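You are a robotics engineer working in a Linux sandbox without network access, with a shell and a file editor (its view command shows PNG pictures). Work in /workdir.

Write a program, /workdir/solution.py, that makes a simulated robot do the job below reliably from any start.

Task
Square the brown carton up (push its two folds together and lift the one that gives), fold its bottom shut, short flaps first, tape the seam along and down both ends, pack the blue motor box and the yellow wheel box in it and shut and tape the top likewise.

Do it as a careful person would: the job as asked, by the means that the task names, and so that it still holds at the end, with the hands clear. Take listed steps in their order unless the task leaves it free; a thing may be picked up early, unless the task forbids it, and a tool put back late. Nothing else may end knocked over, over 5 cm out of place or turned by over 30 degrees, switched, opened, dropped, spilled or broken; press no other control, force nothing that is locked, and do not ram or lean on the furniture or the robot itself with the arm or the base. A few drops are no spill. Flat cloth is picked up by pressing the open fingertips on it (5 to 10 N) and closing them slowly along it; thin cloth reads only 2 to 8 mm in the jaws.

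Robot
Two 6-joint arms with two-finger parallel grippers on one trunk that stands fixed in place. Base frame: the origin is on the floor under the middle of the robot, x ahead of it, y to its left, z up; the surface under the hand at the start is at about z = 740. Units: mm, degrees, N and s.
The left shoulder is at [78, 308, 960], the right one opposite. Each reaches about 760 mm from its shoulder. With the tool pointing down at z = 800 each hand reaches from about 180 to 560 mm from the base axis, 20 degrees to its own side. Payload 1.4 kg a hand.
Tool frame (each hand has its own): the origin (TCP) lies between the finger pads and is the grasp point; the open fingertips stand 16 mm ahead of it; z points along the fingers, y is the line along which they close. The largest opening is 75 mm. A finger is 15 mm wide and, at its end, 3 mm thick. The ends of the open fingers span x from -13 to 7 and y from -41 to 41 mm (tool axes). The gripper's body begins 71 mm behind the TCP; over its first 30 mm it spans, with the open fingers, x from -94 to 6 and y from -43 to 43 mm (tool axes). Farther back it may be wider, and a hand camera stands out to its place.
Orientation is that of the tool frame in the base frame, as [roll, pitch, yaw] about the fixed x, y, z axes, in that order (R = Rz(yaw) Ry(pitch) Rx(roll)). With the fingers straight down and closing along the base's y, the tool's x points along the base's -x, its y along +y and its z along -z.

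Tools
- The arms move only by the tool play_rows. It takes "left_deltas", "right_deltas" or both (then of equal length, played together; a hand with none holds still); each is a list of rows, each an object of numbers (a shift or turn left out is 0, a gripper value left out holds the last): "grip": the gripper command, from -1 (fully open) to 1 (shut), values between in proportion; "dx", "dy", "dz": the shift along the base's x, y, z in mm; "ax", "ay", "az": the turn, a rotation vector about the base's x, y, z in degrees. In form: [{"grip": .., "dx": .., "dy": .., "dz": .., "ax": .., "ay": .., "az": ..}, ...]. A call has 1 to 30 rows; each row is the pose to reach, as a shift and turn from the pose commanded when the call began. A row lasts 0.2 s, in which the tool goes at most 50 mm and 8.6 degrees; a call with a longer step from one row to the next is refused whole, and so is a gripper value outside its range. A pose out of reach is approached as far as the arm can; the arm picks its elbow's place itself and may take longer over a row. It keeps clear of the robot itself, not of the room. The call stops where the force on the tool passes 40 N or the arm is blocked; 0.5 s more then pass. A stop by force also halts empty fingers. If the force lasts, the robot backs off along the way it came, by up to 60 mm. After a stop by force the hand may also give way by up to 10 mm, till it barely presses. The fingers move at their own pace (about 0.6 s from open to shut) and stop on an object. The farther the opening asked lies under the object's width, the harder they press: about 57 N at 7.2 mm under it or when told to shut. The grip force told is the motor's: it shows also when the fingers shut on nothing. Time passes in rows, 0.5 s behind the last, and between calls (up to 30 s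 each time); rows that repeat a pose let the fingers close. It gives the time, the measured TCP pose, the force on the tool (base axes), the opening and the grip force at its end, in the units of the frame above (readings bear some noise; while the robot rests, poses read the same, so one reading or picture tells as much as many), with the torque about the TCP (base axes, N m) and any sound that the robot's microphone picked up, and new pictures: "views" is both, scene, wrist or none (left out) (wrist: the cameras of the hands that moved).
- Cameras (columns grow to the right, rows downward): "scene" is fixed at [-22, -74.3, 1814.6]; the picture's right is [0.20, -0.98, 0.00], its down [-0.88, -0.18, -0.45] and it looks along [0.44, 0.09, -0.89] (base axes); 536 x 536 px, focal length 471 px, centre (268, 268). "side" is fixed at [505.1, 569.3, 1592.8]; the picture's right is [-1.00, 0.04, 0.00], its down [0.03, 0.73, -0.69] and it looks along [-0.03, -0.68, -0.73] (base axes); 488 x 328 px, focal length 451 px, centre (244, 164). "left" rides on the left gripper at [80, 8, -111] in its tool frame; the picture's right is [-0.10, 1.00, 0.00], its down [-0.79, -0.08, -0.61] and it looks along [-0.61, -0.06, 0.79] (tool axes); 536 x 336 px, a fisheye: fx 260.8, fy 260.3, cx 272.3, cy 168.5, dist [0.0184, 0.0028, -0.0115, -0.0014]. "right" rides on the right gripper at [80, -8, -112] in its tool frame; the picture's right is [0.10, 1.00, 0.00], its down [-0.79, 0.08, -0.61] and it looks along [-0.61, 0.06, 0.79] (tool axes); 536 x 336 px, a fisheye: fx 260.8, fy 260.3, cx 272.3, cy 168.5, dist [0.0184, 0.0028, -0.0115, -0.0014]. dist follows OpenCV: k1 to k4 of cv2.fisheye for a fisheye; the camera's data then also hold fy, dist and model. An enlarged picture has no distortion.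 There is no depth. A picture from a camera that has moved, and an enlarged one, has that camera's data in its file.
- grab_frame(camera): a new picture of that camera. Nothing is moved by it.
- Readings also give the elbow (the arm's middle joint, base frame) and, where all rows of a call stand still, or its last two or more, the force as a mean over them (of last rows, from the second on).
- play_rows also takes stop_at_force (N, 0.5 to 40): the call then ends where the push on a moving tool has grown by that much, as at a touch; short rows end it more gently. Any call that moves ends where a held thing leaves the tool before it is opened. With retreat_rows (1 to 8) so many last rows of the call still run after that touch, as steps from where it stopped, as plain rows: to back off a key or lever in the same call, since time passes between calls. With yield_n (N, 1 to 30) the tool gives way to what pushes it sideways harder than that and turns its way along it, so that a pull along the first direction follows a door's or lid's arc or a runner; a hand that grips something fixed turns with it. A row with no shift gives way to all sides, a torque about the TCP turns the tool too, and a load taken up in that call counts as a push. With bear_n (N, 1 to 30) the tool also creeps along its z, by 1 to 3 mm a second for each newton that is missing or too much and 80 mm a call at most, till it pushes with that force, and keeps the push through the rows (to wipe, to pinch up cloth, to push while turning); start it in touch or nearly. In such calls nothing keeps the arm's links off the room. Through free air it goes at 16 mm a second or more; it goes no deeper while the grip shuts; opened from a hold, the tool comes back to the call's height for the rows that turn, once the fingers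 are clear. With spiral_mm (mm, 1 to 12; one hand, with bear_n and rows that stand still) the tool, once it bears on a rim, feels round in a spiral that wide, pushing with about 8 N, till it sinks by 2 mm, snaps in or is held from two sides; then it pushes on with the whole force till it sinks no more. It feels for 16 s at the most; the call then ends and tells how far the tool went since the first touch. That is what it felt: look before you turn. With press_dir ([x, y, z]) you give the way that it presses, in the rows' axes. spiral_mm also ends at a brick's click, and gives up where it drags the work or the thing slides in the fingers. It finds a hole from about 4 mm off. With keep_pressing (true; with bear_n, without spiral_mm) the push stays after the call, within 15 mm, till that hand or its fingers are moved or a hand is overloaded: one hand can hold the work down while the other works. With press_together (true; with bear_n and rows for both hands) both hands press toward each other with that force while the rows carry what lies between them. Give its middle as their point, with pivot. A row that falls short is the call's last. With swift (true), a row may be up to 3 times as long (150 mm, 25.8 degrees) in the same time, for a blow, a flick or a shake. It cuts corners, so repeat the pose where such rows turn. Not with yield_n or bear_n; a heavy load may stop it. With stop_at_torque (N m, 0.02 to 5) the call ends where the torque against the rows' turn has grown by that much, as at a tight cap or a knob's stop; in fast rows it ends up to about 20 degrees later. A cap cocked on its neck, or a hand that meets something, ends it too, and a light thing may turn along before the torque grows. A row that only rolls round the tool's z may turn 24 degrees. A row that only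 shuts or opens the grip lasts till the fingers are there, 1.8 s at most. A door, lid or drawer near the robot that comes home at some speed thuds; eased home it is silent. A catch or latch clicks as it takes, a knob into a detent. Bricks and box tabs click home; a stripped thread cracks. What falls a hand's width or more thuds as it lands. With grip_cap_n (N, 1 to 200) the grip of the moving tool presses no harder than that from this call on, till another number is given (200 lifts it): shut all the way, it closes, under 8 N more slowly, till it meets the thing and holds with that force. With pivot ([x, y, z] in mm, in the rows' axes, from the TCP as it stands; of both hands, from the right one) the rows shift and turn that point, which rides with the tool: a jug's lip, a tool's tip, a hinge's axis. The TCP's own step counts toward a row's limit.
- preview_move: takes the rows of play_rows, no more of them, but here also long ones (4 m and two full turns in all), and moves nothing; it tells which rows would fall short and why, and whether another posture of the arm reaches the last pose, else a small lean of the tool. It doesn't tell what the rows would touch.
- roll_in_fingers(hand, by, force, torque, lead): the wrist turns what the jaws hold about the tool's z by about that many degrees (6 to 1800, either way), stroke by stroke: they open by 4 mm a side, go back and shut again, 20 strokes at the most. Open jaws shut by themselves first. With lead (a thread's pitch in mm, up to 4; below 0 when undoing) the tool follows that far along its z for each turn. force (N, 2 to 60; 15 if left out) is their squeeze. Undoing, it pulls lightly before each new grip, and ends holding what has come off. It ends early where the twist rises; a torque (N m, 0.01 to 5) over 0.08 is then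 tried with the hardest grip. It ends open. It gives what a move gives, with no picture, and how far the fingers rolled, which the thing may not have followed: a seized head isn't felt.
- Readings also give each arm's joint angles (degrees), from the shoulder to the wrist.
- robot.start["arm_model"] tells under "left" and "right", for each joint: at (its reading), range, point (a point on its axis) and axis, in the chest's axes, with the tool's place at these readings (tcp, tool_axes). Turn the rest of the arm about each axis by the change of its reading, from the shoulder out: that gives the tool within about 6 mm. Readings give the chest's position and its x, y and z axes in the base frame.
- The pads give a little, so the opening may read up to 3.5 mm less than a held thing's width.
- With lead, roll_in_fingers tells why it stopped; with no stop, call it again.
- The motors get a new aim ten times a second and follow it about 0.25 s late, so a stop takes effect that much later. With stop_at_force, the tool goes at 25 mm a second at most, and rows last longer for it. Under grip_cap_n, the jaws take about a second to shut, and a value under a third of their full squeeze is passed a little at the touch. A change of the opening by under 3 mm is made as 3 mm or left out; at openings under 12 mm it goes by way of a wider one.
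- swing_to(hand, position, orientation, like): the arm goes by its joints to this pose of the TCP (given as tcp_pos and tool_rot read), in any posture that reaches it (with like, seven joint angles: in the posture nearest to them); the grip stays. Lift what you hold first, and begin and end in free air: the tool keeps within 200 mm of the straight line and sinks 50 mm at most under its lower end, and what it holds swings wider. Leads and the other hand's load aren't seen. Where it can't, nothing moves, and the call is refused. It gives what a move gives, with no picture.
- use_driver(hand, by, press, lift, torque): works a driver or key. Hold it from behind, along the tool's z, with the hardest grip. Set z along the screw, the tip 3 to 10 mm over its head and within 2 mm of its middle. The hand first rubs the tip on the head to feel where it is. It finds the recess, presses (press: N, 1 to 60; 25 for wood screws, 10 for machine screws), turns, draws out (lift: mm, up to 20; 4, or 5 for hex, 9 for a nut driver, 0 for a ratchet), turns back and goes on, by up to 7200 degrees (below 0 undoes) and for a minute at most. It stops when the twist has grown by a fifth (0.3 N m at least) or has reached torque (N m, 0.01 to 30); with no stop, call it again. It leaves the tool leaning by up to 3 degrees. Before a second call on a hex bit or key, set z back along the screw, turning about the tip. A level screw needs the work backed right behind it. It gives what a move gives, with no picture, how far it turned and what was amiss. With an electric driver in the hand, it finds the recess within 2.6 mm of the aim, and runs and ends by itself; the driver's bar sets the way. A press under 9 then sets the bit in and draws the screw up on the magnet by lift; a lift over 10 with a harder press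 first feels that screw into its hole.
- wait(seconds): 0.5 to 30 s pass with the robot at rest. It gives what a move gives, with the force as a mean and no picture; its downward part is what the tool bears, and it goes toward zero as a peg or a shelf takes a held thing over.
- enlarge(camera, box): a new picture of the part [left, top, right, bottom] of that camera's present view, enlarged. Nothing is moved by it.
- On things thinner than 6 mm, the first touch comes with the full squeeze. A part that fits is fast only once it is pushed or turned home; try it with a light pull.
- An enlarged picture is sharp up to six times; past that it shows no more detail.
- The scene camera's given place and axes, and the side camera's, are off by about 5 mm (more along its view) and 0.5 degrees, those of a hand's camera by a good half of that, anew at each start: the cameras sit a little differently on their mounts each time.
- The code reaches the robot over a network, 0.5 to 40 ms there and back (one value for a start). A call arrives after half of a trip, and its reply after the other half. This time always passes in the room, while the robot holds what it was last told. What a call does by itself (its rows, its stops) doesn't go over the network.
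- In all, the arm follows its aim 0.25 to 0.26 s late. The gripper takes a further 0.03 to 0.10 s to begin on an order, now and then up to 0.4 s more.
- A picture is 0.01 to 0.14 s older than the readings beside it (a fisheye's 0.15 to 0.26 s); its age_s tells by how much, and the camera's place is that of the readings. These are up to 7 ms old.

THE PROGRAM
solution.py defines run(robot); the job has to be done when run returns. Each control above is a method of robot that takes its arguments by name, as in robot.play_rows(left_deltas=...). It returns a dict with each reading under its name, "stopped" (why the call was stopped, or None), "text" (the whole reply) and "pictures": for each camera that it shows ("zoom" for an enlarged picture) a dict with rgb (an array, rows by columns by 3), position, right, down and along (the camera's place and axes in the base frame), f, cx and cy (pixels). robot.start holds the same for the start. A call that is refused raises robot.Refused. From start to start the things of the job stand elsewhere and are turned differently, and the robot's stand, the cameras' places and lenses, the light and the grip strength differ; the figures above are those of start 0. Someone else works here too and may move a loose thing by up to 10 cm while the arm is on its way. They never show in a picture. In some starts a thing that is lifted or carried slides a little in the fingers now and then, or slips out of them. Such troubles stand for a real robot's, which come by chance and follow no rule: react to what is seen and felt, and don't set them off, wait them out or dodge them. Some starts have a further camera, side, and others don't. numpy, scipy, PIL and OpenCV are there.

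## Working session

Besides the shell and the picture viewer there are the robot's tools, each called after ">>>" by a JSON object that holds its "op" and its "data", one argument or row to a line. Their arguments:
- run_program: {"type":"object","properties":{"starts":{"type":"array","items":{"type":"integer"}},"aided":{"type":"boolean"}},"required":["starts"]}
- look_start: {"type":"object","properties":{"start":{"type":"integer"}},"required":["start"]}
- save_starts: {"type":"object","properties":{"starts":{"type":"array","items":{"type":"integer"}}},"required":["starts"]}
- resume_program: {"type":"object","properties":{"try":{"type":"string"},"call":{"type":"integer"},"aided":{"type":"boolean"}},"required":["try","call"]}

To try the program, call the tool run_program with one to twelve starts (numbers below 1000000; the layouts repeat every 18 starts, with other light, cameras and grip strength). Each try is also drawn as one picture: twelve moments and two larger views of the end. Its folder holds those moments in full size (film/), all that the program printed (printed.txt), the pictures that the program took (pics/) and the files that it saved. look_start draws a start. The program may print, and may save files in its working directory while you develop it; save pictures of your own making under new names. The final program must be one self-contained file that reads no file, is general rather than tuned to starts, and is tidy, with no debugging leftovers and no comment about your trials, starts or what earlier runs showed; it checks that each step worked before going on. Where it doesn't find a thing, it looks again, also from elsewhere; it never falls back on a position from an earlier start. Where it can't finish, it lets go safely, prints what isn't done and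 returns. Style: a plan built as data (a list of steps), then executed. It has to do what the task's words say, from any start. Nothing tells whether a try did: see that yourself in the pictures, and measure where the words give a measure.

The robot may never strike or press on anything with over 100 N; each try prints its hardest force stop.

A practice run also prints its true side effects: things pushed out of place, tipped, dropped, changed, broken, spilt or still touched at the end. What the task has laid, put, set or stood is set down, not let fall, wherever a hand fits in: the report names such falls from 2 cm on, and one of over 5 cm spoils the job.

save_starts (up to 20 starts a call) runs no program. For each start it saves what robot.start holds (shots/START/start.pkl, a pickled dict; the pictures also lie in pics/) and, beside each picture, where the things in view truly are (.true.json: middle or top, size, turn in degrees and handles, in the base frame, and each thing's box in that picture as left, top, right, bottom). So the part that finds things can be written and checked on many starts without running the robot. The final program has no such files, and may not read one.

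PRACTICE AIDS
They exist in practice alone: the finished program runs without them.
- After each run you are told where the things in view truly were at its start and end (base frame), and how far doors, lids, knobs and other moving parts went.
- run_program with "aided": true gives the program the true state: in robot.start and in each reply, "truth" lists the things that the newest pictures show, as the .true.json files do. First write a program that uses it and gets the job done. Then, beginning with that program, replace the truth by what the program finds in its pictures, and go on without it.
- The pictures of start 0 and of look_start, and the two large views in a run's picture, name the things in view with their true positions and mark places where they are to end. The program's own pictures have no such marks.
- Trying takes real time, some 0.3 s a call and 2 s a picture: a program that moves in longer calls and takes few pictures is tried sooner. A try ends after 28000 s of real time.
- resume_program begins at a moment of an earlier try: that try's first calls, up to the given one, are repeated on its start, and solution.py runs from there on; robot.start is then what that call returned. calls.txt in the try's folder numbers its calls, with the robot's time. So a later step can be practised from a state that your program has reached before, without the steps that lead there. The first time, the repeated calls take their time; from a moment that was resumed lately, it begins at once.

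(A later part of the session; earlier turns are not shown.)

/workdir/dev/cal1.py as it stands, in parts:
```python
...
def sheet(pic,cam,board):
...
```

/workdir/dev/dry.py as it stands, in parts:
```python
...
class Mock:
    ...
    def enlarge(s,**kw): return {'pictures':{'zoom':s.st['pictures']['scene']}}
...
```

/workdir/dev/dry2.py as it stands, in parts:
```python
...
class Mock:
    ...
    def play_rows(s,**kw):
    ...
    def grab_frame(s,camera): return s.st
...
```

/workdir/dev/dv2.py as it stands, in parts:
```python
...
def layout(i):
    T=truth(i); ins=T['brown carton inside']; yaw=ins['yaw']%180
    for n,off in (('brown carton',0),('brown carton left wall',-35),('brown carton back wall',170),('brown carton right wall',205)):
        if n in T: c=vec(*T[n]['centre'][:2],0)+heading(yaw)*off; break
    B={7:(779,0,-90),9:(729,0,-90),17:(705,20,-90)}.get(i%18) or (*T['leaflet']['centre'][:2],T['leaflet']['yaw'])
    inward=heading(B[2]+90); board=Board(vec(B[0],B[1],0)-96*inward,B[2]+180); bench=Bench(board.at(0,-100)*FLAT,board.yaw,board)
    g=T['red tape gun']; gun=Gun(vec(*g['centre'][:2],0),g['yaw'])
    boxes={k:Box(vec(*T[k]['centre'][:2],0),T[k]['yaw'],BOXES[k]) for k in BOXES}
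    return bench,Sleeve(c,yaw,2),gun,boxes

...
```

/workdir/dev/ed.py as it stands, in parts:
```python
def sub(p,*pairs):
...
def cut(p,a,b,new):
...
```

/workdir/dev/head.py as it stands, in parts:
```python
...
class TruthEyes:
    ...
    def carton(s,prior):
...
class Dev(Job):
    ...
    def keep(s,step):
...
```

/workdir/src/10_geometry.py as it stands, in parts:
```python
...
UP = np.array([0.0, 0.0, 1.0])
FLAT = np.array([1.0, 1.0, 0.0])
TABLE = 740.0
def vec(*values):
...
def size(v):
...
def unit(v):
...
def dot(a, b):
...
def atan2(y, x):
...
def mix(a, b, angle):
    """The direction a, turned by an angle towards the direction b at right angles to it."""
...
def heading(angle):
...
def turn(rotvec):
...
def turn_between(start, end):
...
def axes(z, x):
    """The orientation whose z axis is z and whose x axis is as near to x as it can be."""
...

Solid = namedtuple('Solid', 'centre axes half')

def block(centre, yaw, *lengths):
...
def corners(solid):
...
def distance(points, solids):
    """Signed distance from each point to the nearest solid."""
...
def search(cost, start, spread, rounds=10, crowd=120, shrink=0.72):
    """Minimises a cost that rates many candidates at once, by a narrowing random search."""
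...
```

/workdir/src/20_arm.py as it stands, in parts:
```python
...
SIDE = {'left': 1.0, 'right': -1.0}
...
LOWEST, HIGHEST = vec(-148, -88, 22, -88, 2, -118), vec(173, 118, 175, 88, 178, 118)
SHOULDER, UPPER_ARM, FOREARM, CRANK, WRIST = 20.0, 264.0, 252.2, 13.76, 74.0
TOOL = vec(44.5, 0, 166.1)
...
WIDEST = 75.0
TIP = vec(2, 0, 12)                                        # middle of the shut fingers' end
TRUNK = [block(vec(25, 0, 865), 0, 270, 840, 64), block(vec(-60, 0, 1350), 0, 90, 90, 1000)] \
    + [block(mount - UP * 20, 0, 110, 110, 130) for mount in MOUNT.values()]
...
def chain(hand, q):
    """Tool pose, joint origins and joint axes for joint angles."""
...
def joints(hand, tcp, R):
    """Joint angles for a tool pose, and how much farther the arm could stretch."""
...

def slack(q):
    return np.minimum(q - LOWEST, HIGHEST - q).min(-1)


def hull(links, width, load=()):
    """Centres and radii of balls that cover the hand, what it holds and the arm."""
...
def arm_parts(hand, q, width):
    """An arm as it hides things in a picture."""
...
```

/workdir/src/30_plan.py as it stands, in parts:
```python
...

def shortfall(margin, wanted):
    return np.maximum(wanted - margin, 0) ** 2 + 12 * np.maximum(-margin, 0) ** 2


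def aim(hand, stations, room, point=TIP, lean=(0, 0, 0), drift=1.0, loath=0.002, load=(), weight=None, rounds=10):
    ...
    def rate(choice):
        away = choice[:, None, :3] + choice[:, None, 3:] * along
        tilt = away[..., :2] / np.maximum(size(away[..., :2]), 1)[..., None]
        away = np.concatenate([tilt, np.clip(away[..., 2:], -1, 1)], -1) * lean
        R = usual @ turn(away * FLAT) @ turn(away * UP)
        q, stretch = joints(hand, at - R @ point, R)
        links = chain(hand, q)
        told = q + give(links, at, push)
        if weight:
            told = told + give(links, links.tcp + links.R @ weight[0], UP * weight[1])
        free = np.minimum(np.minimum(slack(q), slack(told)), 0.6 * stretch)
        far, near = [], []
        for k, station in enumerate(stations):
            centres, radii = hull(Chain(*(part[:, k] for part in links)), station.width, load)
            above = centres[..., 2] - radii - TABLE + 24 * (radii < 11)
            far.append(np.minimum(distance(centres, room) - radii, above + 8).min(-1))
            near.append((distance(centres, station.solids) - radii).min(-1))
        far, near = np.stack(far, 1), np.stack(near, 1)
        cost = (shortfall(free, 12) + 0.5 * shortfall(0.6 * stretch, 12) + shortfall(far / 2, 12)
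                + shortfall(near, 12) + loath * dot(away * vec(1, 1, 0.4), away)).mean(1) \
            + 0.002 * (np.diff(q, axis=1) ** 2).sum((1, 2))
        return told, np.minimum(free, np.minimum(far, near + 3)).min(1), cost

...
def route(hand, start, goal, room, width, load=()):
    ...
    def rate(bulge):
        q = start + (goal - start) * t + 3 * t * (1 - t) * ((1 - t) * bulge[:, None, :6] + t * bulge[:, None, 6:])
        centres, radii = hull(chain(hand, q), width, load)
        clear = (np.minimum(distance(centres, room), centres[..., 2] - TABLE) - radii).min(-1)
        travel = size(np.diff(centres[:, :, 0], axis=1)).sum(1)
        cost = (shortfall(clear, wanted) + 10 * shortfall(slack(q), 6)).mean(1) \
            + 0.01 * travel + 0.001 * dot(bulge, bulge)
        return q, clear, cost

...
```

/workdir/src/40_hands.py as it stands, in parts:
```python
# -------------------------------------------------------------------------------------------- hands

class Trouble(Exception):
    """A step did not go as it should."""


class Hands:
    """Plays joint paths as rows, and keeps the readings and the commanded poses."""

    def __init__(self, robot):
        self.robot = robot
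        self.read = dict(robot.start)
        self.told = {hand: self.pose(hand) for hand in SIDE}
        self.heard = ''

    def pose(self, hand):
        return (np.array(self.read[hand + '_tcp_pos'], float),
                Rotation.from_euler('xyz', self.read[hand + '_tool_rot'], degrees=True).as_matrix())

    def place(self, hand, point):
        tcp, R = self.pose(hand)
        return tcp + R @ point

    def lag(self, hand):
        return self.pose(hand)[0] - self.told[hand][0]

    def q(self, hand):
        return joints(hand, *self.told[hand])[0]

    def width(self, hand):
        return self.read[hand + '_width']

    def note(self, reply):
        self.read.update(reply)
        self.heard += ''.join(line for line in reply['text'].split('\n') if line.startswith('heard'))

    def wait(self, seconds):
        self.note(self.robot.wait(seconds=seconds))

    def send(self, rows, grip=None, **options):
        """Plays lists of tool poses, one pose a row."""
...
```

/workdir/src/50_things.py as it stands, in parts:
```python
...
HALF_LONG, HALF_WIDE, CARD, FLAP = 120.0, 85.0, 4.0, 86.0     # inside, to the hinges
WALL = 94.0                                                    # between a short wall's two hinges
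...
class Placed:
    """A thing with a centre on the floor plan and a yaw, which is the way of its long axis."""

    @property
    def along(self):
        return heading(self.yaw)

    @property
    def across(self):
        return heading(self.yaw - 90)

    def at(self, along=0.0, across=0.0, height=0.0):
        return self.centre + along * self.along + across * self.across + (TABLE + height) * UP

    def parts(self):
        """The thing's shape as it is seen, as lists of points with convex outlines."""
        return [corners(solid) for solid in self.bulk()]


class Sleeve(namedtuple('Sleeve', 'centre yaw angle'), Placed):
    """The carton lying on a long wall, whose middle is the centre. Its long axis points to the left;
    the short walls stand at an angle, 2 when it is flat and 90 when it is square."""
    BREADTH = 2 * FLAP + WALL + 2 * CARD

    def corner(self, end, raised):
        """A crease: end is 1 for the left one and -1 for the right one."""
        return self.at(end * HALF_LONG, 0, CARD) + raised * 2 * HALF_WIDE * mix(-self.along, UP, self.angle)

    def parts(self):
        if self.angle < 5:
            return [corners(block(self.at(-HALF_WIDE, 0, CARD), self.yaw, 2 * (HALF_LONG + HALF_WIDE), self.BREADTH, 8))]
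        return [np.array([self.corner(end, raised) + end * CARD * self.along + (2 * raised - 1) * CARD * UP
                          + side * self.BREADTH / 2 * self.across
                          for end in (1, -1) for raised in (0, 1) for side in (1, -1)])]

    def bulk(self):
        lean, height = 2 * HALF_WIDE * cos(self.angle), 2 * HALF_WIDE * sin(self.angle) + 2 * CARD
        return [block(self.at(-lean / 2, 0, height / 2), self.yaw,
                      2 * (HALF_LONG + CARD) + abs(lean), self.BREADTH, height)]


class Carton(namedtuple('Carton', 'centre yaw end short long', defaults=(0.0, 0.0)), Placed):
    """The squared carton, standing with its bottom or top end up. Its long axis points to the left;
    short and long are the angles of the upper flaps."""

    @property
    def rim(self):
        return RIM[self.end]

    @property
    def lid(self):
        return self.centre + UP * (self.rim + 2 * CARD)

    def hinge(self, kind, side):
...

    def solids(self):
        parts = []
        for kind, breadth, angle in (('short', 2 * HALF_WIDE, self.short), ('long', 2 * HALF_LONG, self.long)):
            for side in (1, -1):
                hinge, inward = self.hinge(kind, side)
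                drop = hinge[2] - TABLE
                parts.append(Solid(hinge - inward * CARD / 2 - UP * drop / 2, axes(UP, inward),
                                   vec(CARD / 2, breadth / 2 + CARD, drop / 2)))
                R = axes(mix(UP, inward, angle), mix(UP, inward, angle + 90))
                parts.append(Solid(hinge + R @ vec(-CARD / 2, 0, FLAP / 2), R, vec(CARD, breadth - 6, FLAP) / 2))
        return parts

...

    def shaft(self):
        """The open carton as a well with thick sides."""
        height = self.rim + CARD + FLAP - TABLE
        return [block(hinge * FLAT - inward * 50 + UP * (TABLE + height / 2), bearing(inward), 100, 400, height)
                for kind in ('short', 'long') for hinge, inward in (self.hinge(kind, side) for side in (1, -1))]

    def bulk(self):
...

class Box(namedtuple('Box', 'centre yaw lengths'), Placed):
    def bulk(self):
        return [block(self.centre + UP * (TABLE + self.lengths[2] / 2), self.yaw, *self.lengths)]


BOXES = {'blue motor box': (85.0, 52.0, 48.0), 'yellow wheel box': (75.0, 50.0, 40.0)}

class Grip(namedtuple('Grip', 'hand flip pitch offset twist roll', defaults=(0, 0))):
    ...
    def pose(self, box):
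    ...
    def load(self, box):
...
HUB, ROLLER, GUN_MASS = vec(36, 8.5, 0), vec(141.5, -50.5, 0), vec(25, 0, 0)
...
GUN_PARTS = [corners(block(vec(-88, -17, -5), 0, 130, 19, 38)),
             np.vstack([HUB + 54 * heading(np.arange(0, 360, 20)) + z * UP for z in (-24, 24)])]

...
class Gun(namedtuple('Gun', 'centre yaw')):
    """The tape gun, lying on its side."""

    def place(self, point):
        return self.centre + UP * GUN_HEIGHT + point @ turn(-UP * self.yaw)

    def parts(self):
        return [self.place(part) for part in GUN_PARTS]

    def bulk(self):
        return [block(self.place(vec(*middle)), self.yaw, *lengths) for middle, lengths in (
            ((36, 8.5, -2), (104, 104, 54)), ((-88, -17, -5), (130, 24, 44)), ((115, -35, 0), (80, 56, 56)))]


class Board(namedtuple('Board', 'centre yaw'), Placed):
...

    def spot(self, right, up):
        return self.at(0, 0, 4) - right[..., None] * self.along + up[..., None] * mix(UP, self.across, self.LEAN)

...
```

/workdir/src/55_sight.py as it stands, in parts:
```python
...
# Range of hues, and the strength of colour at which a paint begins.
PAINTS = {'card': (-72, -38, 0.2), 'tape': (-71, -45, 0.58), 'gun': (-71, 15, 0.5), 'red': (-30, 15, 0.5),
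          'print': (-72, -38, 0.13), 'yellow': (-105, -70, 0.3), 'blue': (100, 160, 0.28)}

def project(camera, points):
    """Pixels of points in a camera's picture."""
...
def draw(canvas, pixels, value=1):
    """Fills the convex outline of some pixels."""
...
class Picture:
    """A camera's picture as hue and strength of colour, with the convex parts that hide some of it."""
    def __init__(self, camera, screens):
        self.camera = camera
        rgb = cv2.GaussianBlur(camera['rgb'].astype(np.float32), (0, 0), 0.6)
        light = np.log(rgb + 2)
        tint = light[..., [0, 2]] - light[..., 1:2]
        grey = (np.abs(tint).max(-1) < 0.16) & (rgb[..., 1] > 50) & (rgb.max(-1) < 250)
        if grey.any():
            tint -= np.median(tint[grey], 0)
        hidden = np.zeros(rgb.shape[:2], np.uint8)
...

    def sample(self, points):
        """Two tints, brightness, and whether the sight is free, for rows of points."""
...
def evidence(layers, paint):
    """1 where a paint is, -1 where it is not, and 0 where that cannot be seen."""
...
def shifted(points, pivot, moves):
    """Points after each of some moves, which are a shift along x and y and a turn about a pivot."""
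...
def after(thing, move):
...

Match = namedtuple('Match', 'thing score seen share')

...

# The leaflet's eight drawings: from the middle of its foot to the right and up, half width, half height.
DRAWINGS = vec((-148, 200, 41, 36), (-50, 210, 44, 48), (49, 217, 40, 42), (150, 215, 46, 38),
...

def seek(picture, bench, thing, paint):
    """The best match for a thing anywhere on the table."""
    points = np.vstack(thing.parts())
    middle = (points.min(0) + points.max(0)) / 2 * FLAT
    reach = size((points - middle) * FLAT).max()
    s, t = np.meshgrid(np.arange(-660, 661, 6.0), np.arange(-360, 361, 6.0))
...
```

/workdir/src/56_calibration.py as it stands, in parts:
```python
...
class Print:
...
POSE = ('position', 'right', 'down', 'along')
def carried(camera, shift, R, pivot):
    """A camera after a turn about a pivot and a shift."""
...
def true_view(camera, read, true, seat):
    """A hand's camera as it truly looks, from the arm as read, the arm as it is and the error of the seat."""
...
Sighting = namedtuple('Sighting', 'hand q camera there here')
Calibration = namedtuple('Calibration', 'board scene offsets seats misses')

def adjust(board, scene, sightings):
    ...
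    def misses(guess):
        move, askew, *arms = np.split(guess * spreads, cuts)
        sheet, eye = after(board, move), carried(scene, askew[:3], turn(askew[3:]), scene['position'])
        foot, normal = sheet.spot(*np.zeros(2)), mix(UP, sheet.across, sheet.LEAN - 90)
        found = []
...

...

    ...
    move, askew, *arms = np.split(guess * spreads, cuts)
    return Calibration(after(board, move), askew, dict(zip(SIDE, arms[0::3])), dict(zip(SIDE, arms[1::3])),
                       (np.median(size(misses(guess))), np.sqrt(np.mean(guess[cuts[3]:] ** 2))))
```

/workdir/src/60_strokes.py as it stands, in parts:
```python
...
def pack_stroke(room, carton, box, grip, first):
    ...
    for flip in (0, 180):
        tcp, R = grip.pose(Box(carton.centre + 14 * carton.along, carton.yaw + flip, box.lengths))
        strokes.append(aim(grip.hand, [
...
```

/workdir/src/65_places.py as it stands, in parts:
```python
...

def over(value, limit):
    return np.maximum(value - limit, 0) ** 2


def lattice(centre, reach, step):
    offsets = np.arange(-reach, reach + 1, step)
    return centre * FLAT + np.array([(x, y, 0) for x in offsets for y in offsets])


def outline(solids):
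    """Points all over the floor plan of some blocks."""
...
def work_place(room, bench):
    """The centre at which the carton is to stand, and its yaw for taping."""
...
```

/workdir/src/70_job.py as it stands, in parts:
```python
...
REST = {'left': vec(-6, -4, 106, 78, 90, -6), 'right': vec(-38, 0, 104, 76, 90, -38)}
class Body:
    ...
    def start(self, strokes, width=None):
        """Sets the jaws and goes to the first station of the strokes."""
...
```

View /workdir/v/a.png

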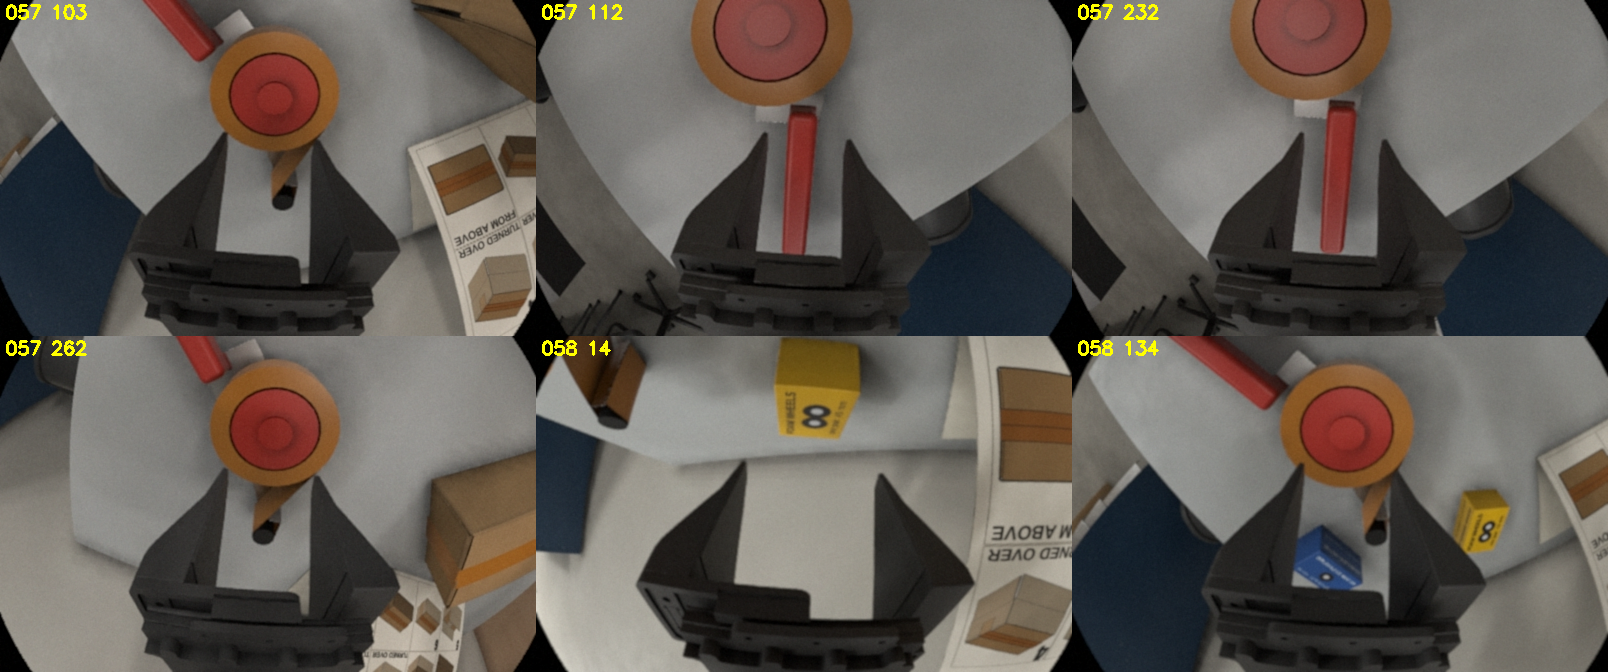

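```bash
cd /workdir; cp -r src /tmp/src_before_eyes; python3 - <<'E'
exec(open('dev/ed.py').read())
sub('src/20_arm.py','''def slack(q):
    return np.minimum(q - LOWEST, HIGHEST - q).min(-1)''','''def slack(hand, q):
    return np.minimum(q - OFFSETS[hand] - LOWEST, HIGHEST - q + OFFSETS[hand]).min(-1)''',
"SHOULDER, UPPER_ARM,","OFFSETS = {}                                               # true joint angles less the read ones\nSHOULDER, UPPER_ARM,",
"TRUNK = [","EYE = vec(80, 0, -111)                                     # the hand's camera\nTRUNK = [")
sub('src/30_plan.py','np.minimum(slack(q), slack(told))','np.minimum(slack(hand, q), slack(hand, told))','shortfall(slack(q), 6)','shortfall(slack(hand, q), 6)')
sub('src/65_places.py','''def over(value, limit):
    return np.maximum(value - limit, 0) ** 2


''','')
sub('src/30_plan.py','''def shortfall(margin, wanted):
    return np.maximum(wanted - margin, 0) ** 2 + 12 * np.maximum(-margin, 0) ** 2
''','''def over(value, limit):
    return np.maximum(value - limit, 0) ** 2


def shortfall(margin, wanted):
    return over(wanted, margin) + 12 * over(0, margin)
''')
open('src/30_plan.py','a').write('''def framing(links, points):
    """How many degrees points lie, on the mean, outside the band of a hand's picture that its fingers leave free."""
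    x, y, z = np.moveaxis((points - links.tcp[:, None]) @ links.R - EYE, -1, 0)
    return np.sqrt(over(np.abs(atan2(y, np.hypot(x, z))), 48) + over(np.abs(atan2(-x, z) - 16), 14)).mean(-1)


def clearance(hand, q, room):
    centres, radii = hull(chain(hand, q), WIDEST)
    return (np.minimum(distance(centres, room), centres[..., 2] - TABLE) - radii).min(-1)


def viewpoint(hand, usual, room, points, facing=UP, stay=0.02):
    """A posture near the usual one from which a hand's camera sees some points of a surface."""
    def cost(q):
        links = chain(hand, q)
        way = links.tcp + links.R @ EYE - points.mean(0)
        return 3 * framing(links, points) + shortfall(clearance(hand, q, room) / 3, 18) + shortfall(slack(hand, q), 10) \\
            + 300 * over(0.5, dot(unit(way), facing)) + 0.002 * over(260, size(way)) \\
            + stay * size(links.tcp - chain(hand, usual).tcp) + 0.02 * size(q - usual)

    return search(cost, usual, vec(25, 20, 20, 30, 30, 60), rounds=14, crowd=150, shrink=0.8)


def varied_views(hand, start, room, board, count):
    """Postures, as unlike each other as can be, from which a hand's camera sees the leaflet."""
    q = np.random.default_rng(count).uniform(vec(-40, -40, 40, -70, 20, -100), vec(90, 70, 160, 78, 160, 100), (80000, 6))
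    links = chain(hand, q)
    way = links.tcp + links.R @ EYE - board.spot(*vec(0, 150))
    q = q[(size(way) > 260) & (size(way) < 650) & (dot(unit(way), board.normal) > 0.45) & (links.tcp[:, 2] < 1120)
          & (links.R[:, 2, 2] < 0) & (dot(links.R @ vec(-0.28, 0, 0.96), -unit(way)) > 0.7)]
    q = q[np.argsort(framing(chain(hand, q), board.spot(vec(-150, 150, -150, 150), vec(70, 70, 230, 230))))[:1500]]
    q = q[clearance(hand, q, room) > 45][:300]
    chosen, gaps = [], np.full(len(q), np.inf)
    for _ in range(min(count, len(q))):
        chosen.append(q[gaps.argmax()])
        gaps = np.minimum(gaps, size((q - chosen[-1]) * vec(1.5, 1.5, 1, 1, 1, 0.6)))
    tour = [start]
    while chosen:
        tour.append(chosen.pop(np.argmin(size(chosen - tour[-1]))))
    return tour[1:]


''')
open('src/40_hands.py','w').write('''# -------------------------------------------------------------------------------------------- hands

class Trouble(Exception):
    """A step did not go as it should."""


class Hands:
    """Plays joint paths as rows, and keeps the readings and the commanded poses. These two are the motors'
    own; the methods take and give true angles and places."""

    def __init__(self, robot):
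        self.robot = robot
        self.read = dict(robot.start)
        self.told = {hand: self.reading(hand) for hand in SIDE}
        self.heard = ''
        OFFSETS.update({hand: np.zeros(6) for hand in SIDE})

    def reading(self, hand):
        return (np.array(self.read[hand + '_tcp_pos'], float),
                Rotation.from_euler('xyz', self.read[hand + '_tool_rot'], degrees=True).as_matrix())

    def angles(self, hand):
        """Where the joints are."""
        return joints(hand, *self.reading(hand))[0] + OFFSETS[hand]

    def q(self, hand):
        """Where the joints are told to be."""
        return joints(hand, *self.told[hand])[0] + OFFSETS[hand]

    def place(self, hand, point):
        links = chain(hand, self.angles(hand))
        return links.tcp + links.R @ point

    def lag(self, hand):
        return self.reading(hand)[0] - self.told[hand][0]

    def width(self, hand):
        return self.read[hand + '_width']

    def note(self, reply):
        self.read.update(reply)
        self.heard += ''.join(line for line in reply['text'].split('\\n') if line.startswith('heard'))

    def wait(self, seconds):
        self.note(self.robot.wait(seconds=seconds))

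    def send(self, rows, grip=None, **options):
        """Plays lists of tool poses, one pose a row."""
        for first in range(0, len(next(iter(rows.values()))), 30):
            call = {}
            for hand, poses in rows.items():
                tcp, R = self.told[hand]
                call[hand + '_deltas'] = [
                    dict(zip(('dx', 'dy', 'dz', 'ax', 'ay', 'az'), map(float, [*(p - tcp), *turn_between(R, Q)])),
                         **({} if grip is None else {'grip': float(grip)})) for p, Q in poses[first:first + 30]]
            reply = self.robot.play_rows(**call, **options)
            self.note(reply)
            if reply['stopped'] or 'out of reach' in reply['text']:
                print('   STOP', reply['stopped'], [l[:200] for l in reply['text'].split('\\n') if 'reach' in l or 'measured' in l])  #dev
                for hand in SIDE if 'measured one' in reply['text'] else rows:
                    self.told[hand] = self.reading(hand)
                raise Trouble(reply['stopped'] or 'a pose was out of reach')
            for hand, poses in rows.items():
                self.told[hand] = poses[first:first + 30][-1]

    def follow(self, paths, pace=10, rest=0):
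        """Moves the hands in step through lists of joint angles, by at most pace mm a row."""
        goals = {hand: chain(hand, np.clip(np.reshape(path, (-1, 6)) - OFFSETS[hand], LOWEST + 0.5, HIGHEST - 0.5))
                 for hand, path in paths.items()}
        rows = {hand: [self.told[hand]] for hand in paths}
        for k in range(len(next(iter(goals.values())).tcp)):
            legs = {hand: (*rows[hand][-1], goal.tcp[k] - rows[hand][-1][0],
                           turn_between(rows[hand][-1][1], goal.R[k])) for hand, goal in goals.items()}
            count = math.ceil(max(max(size(shift) / pace, size(twist) / min(7, 2 + pace / 4), 1e-3)
                                  for _, _, shift, twist in legs.values()))
            for hand, (p, R, shift, twist) in legs.items():
                rows[hand] += [(p + shift * i / count, turn(twist * i / count) @ R) for i in range(1, count + 1)]
        self.send({hand: poses[1:] + poses[-1:] * rest for hand, poses in rows.items()})

    def relax(self, hands):
        """Takes the push off hands, where they are."""
        self.follow({hand: self.angles(hand) for hand in hands}, 20, rest=1)

    def jaws(self, hands, width, **options):
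        self.send({hand: [self.told[hand]] * 4 for hand in hands}, 1 - 2 * width / WIDEST, **options)


''')
sub('src/50_things.py',
"    BREADTH = 2 * FLAP + WALL + 2 * CARD\n","    BREADTH = 2 * FLAP + WALL + 2 * CARD\n    paint = 'card'\n",
'''    short and long are the angles of the upper flaps."""
''','''    short and long are the angles of the upper flaps."""
    paint = 'card'
''',
"namedtuple('Box', 'centre yaw lengths')","namedtuple('Box', 'centre yaw lengths paint')",
"BOXES = {'blue motor box': (85.0, 52.0, 48.0), 'yellow wheel box': (75.0, 50.0, 40.0)}","BOXES = {'blue motor box': Box(0 * UP, 0, (85.0, 52.0, 48.0), 'blue'),\n         'yellow wheel box': Box(0 * UP, 0, (75.0, 50.0, 40.0), 'yellow')}",
"             np.vstack([HUB + 54 * heading(np.arange(0, 360, 20)) + z * UP for z in (-24, 24)])]","             HUB + 38 * heading(np.arange(0, 360, 20)) + 24 * UP]",
'''    """The tape gun, lying on its side."""
''','''    """The tape gun, lying on its side. It is known by its red parts, the handle and the roll's hub."""
    paint = 'red'
''',
"    def spot(self, right, up):","    @property\n    def normal(self):\n        return mix(UP, self.across, self.LEAN - 90)\n\n    def spot(self, right, up):")
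cut('src/50_things.py','    def solids(self):','    def shaft','''    def flap(self, kind, side, angle):
        hinge, inward = self.hinge(kind, side)
        R = axes(mix(UP, inward, angle), mix(UP, inward, angle + 90))
        breadth = 2 * (HALF_WIDE if kind == 'short' else HALF_LONG) - 6
        return Solid(hinge + R @ vec(-CARD / 2, 0, FLAP / 2), R, vec(CARD, breadth, FLAP) / 2)

    def flaps(self):
        return {(kind, side): self.flap(kind, side, getattr(self, kind)) for kind in ('short', 'long') for side in (1, -1)}

    def solids(self):
        walls = []
        for kind, side in self.flaps():
            hinge, inward = self.hinge(kind, side)
            drop = hinge[2] - TABLE
            walls.append(Solid(hinge - inward * CARD / 2 - UP * drop / 2, axes(UP, inward),
                               vec(CARD / 2, (HALF_WIDE if kind == 'short' else HALF_LONG) + CARD, drop / 2)))
        return walls + list(self.flaps().values())

    def body(self):
        height = self.rim + CARD - TABLE
        return block(self.at(0, 0, height / 2), self.yaw, 2 * (HALF_LONG + CARD), 2 * (HALF_WIDE + CARD), height)

    def parts(self):
        return [corners(solid) for solid in (self.body(), *self.flaps().values())]

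''')
sub('src/60_strokes.py',"grip.pose(Box(carton.centre + 14 * carton.along, carton.yaw + flip, box.lengths))","grip.pose(box._replace(centre=carton.centre + 14 * carton.along, yaw=carton.yaw + flip))")
sub('src/55_sight.py',"PAINTS = {'card': (-72, -38, 0.2), 'tape': (-71, -45, 0.58), 'gun': (-71, 15, 0.5), 'red': (-30, 15, 0.5),\n          'print': (-72, -38, 0.13), 'yellow'","PAINTS = {'card': (-72, -38, 0.2), 'print': (-72, -38, 0.13), 'red': (-28, 20, 0.45),\n          'yellow'",
"        self.camera = camera\n        rgb =","        self.camera, self.screens = camera, screens\n        rgb =")
cut('src/55_sight.py',"Match = namedtuple","# The leaflet's eight",'''def extent(thing):
    """The middle of a thing's shape, and how far the shape reaches from there."""
    points = np.vstack(thing.parts())
    middle = (points.min(0) + points.max(0)) / 2
    return middle, size(points - middle).max()


class View:
    """The part of a picture around a point, as evidence for a paint. What speaks against the paint counts
    less far from it, where something unknown may be in the way."""
    PIXELS = 220

    def __init__(self, picture, centre, span, paint):
        eye, n = picture.camera['position'], self.PIXELS
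        R = axes(centre - eye, picture.camera['right'])
        self.camera = dict(position=eye, right=R[:, 0], down=R[:, 1], along=R[:, 2], cx=n / 2, cy=n / 2,
                           f=n * max(size(centre - eye) / span, 0.4))
        steps = (np.arange(n) + 0.5 - n / 2) / self.camera['f']
        layers = picture.sample(eye + R[:, 2] + steps[None, :, None] * R[:, 0] + steps[:, None, None] * R[:, 1])
        found = evidence(layers, paint)
        away = cv2.distanceTransform((found < 0.5).astype(np.uint8), cv2.DIST_L2, 3)
        self.evidence = np.where(found < 0, found * (0.35 + 0.65 * np.exp(-away / 12)), found)
        self.known = np.abs(found)

    def cover(self, outlines):
        canvas = np.zeros((self.PIXELS, self.PIXELS), np.uint8)
        for pixels in outlines:
            draw(canvas, pixels)
        return canvas

    def under(self, parts):
        """The evidence under a shape, its amount whether for or against, and the share of the shape that is seen."""
        cover = self.cover(project(self.camera, part) for part in parts) > 0
        return vec(self.evidence[cover].sum(), np.abs(self.evidence[cover]).sum(), self.known[cover].sum() / (cover.sum() + 1))

    def scores(self, parts, pivot, moves):
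        """The evidence under a shape for each of some shifts and turns of it."""
        cuts = np.cumsum([len(part) for part in parts])[:-1]
        covers = (self.cover(np.split(pixels, cuts)) for pixels in project(self.camera, shifted(np.vstack(parts), pivot, moves)))
        return np.array([cv2.mean(self.evidence, cover)[0] * cv2.countNonZero(cover) for cover in covers])


def views_of(pictures, thing, margin=20, most=3):
    """The views that show the most of a thing's place, and of a margin round it."""
    middle, reach = extent(thing)
    views = [View(picture, middle, 2.1 * reach + 2 * margin, thing.paint) for picture in pictures
             if size(middle - picture.camera['position']) > reach + 20]
    return sorted(views, key=lambda view: -view.known.mean() * (0.5 - view.camera['along'][2]))[:most]


class Match(namedtuple('Match', 'thing score seen share')):
    """How well a thing fits: the share of it that the best view shows, and the share of that with its paint."""

    @property
    def good(self):
        return self.seen > 0.4 and self.share > 0.85


def fit(views, thing, spread=(8, 8, 3), starts=((0, 0, 0),), rounds=10):
    """Shifts and turns a thing till its shape covers the most of its paint."""
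    if not views:
        return Match(thing, 0, 0, 0)
    parts = thing.parts()
    thing = after(thing, search(lambda moves: -sum(view.scores(parts, thing.centre, moves) for view in views),
                                starts, vec(*spread), rounds, crowd=40))
    score, amount, seen = np.array([view.under(thing.parts()) for view in views]).T
    return Match(thing, score.sum(), seen.max(), (1 + score.sum() / (amount.sum() + 1)) / 2)


def locate(pictures, thing, stray=110, turns=(-24, -12, 0, 12, 24)):
    """A thing that should be near the place where it was last known."""
    match = fit(views_of(pictures, thing), thing)
    if not (match.good and match.share > 0.95 and size(match.thing.centre - thing.centre) < 12):
        middle, reach = extent(thing)
        lever, step = (thing.centre - middle) * FLAT, min(0.5 * reach, 44)
        starts = [shift + turn(UP * yaw) @ lever - lever + yaw * UP for yaw in turns
                  for shift in lattice(0 * UP, step * round(stray / step), step)]
        thing = fit(views_of(pictures, thing, stray), thing, (step / 2, step / 2, 8), starts).thing
        match = fit(views_of(pictures, thing), thing)
    return match


def seek(pictures, bench, thing, turns):
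    """The best match for a thing anywhere on the table."""
    middle, reach = extent(thing)
    s, t = np.meshgrid(np.arange(-576, 577, 6.0), np.arange(-276, 277, 6.0))
    table = bench.at(s[..., None], t[..., None], middle[2] - TABLE)
    found = np.array([evidence(picture.sample(table), thing.paint) for picture in pictures])
    found = np.where(found < 0, 0.2 * found, found).sum(0) / (np.abs(found).sum(0) + 0.5)
    blobs = cv2.GaussianBlur(found, (0, 0), min(reach / 3, 60) / 6)
    matches = []
    while len(matches) < 3 and blobs.max() > 0.05 and not any(match.good for match in matches):
        spot = table.reshape(-1, 3)[blobs.argmax()]
        blobs[size(table - spot) < reach] = -1
        matches.append(locate(pictures, after(thing, (spot - middle) * FLAT), 0.45 * reach, turns))
    return max(matches, key=lambda match: (match.good, match.share), default=Match(thing, 0, 0, 0))


def flap_angles(views, carton, kind):
    """For each of two flaps, the angles at which it fits the carton's outline about as well as at the best one."""
    angles, ranges = np.arange(0, 96, 5), []
    for side in (1, -1):
        others = [corners(solid) for key, solid in carton.flaps().items() if key != (kind, side)] + [corners(carton.body())]
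        scores = np.array([sum(view.under(others + [corners(carton.flap(kind, side, angle))])[0] for view in views)
                           for angle in angles])
        ranges.append(angles[scores > scores.max() - 40][[0, -1]])
    return np.array(ranges)


''')
cut('src/55_sight.py',"\n\n\n\ndef seek(picture, bench",None,"\n\n")
sub('src/65_places.py','''def lattice(centre, reach, step):
    offsets = np.arange(-reach, reach + 1, step)
    return centre * FLAT + np.array([(x, y, 0) for x in offsets for y in offsets])


''','')
sub('src/10_geometry.py',"Solid = namedtuple",'''def lattice(centre, reach, step):
    offsets = np.arange(-reach, reach + 1, step)
    return centre * FLAT + np.array([(x, y, 0) for x in offsets for y in offsets])


Solid = namedtuple''')
sub('src/56_calibration.py',"foot, normal = sheet.spot(*np.zeros(2)), mix(UP, sheet.across, sheet.LEAN - 90)","foot, normal = sheet.spot(*np.zeros(2)), sheet.normal",
"'board scene offsets seats misses'","'scene offsets seats miss'","Calibration(after(board, move), askew,","Calibration(askew,",
"                       (np.median(size(misses(guess))), np.sqrt(np.mean(guess[cuts[3]:] ** 2))))","                       np.percentile(size(misses(guess)), 80))","    move, askew, *arms = np.split(guess * spreads, cuts)\n    return Cal","    _, askew, *arms = np.split(guess * spreads, cuts)\n    return Cal")
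open('src/58_eyes.py','w').write('''class Eyes:
    """Takes pictures, and puts their cameras where they truly are."""

    def __init__(self, hands):
        self.hands = hands
        self.askew = np.zeros(6)
        self.seats = {hand: np.zeros(6) for hand in SIDE}

    def shoot(self, name):
        """A picture as it comes, with the readings that go with it."""
        hands = self.hands
        return (name, hands.robot.grab_frame(camera=name)['pictures'][name],
                {hand: (hands.angles(hand) - OFFSETS[hand], hands.width(hand)) for hand in SIDE})

    def develop(self, name, camera, arms):
        if name in SIDE:
            q = arms[name][0]
            camera = true_view(camera, chain(name, q), chain(name, q + OFFSETS[name]), self.seats[name])
        else:
            camera = carried(camera, self.askew[:3], turn(self.askew[3:]), camera['position'])
        screens = [corners(solid._replace(half=solid.half + 10)) for solid in TRUNK[:1] + TRUNK[2:]]
        return Picture(camera, screens + [part for hand, (q, width) in arms.items()
                                          for part in arm_parts(hand, q + OFFSETS[hand], width)])

    def look(self, *names):
        return [self.develop(*self.shoot(name)) for name in names]

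    def zoom(self, scene, points):
        """The part of the scene camera's picture that holds some points, enlarged."""
        pixels = np.clip(project(scene.camera, points), 0, scene.layers.shape[1::-1])
        box = [int(edge) for edge in (*pixels.min(0), *pixels.max(0))]
        camera = self.hands.robot.enlarge(camera='scene', box=box)['pictures']['zoom']
        return Picture(dict(camera, **{key: scene.camera[key] for key in POSE}), scene.screens)


''')
E
python3 - <<'E'
import pickle,numpy as np
K=pickle.load(open('/workdir/runs/063_start14/keep.pkl','rb'))
np.set_printoptions(precision=4,suppress=True)
for k in (3,4): print({a:b for a,b in K[k][2].items() if a!='rgb'})
E
```

```text
{'position': array([ 280.1,  249.9, 1771. ]), 'right': array([-0.9932, -0.1163,  0.    ]), 'down': array([-0.1039,  0.8877, -0.4486]), 'along': array([ 0.0522, -0.4456, -0.8937]), 'f': 707.3, 'cx': 268.0, 'cy': 268.0, 'age_s': 0.042}
{'position': array([ 280.1,  249.9, 1771. ]), 'right': array([-0.9932, -0.1163,  0.    ]), 'down': array([-0.1039,  0.8877, -0.4486]), 'along': array([ 0.0522, -0.4456, -0.8937]), 'f': 1302.7, 'cx': 394.2, 'cy': 493.6, 'age_s': 0.038}
```

```bash
cd /workdir; sed -i "s/boxes={k:Box(vec(\*T\[k\]\['centre'\]\[:2\],0),T\[k\]\['yaw'\],BOXES\[k\]) for k in BOXES}/boxes={k:BOXES[k]._replace(centre=vec(*T[k]['centre'][:2],0),yaw=T[k]['yaw']) for k in BOXES}/; s/B={7:(779,0,-90)/B={7:(740,-3,-87.5)/" dev/dv2.py; echo "OFFSETS.update({h:np.zeros(6) for h in SIDE})" >> dev/dv2.py
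cat > /tmp/a.py <<'E'
exec(open('dev/dv2.py').read())
W={}; out=[]
for i in range(108):
    bench,sl,gun,boxes=layout(i); s=start(i); cam=s['pictures']['scene']
    if i<18: W[i]=work_place(TRUNK+bench.bulk(),bench)
    S=[corners(x) for x in TRUNK[:1]+TRUNK[2:]]+arm_parts('right',vec(-38,-15,95,78,90,-38),75)+arm_parts('left',REST['left'],75)
    p=Picture(dict(cam,rgb=cam['rgb']*0+100),S)
    b=p.sample(bench.board.spot(*np.meshgrid(np.arange(-200,201,20.),np.arange(10,300,20.))))[...,3].mean()
    c=Carton(W[i%18][0],88,'bottom'); P=np.array([[c.at(a,t,z) for a in (-124,-60,0,60,124) for t in (-89,0,89) for z in (0,130,265)]])
    out.append((b,p.sample(P)[...,3].mean(),i,cam['f']))
o=np.array(out); np.set_printoptions(precision=2); print(o[np.argsort(o[:,0])[:10]]); print(o[np.argsort(o[:,1])[:14]]); print({i:(w[0][:2].round().tolist(),round(w[1])) for i,w in W.items()})
E
time python3 /tmp/a.py
```

```text
[[  0.68   1.    48.   632.6 ]
 [  0.75   1.   103.   614.6 ]
 [  0.77   1.    65.   614.2 ]
 [  0.8    1.    66.   580.3 ]
 [  0.83   1.    54.   548.5 ]
 [  0.83   1.   101.   736.3 ]
 [  0.83   1.    60.   497.4 ]
 [  0.84   1.    57.   683.8 ]
 [  0.84   1.    50.   472.8 ]
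 [  0.85   1.    18.   736.3 ]]
[[  0.98   0.93  71.   556.5 ]
 [  0.96   0.98  43.   681.3 ]
 [  0.92   1.     2.   709.7 ]
 [  0.98   1.     0.   471.3 ]
 [  1.     1.     4.   591.3 ]
 [  1.     1.     5.   736.3 ]
 [  0.97   1.     6.   736.3 ]
 [  0.94   1.     1.   736.3 ]
 [  0.94   1.     8.   736.3 ]
 [  1.     1.     9.   501.9 ]
 [  0.99   1.    10.   736.3 ]
 [  1.     1.    11.   736.3 ]
 [  0.94   1.    12.   713.2 ]
 [  1.     1.    13.   522.2 ]]
{0: ([465.0, -55.0], 136), 1: ([495.0, -115.0], 133), 2: ([450.0, -25.0], 137), 3: ([450.0, -25.0], 130), 4: ([435.0, -70.0], 117), 5: ([465.0, -55.0], 136), 6: ([510.0, -130.0], 133), 7: ([450.0, -10.0], 139), 8: ([465.0, -55.0], 136), 9: ([450.0, -10.0], 139), 10: ([450.0, -10.0], 139), 11: ([450.0, -10.0], 139), 12: ([450.0, -10.0], 139), 13: ([450.0, -10.0], 139), 14: ([450.0, -10.0], 139), 15: ([465.0, -55.0], 136), 16: ([480.0, -100.0], 133), 17: ([450.0, -10.0], 139)}
real	0m28.995s
user	0m28.843s
sys	0m0.180s
```

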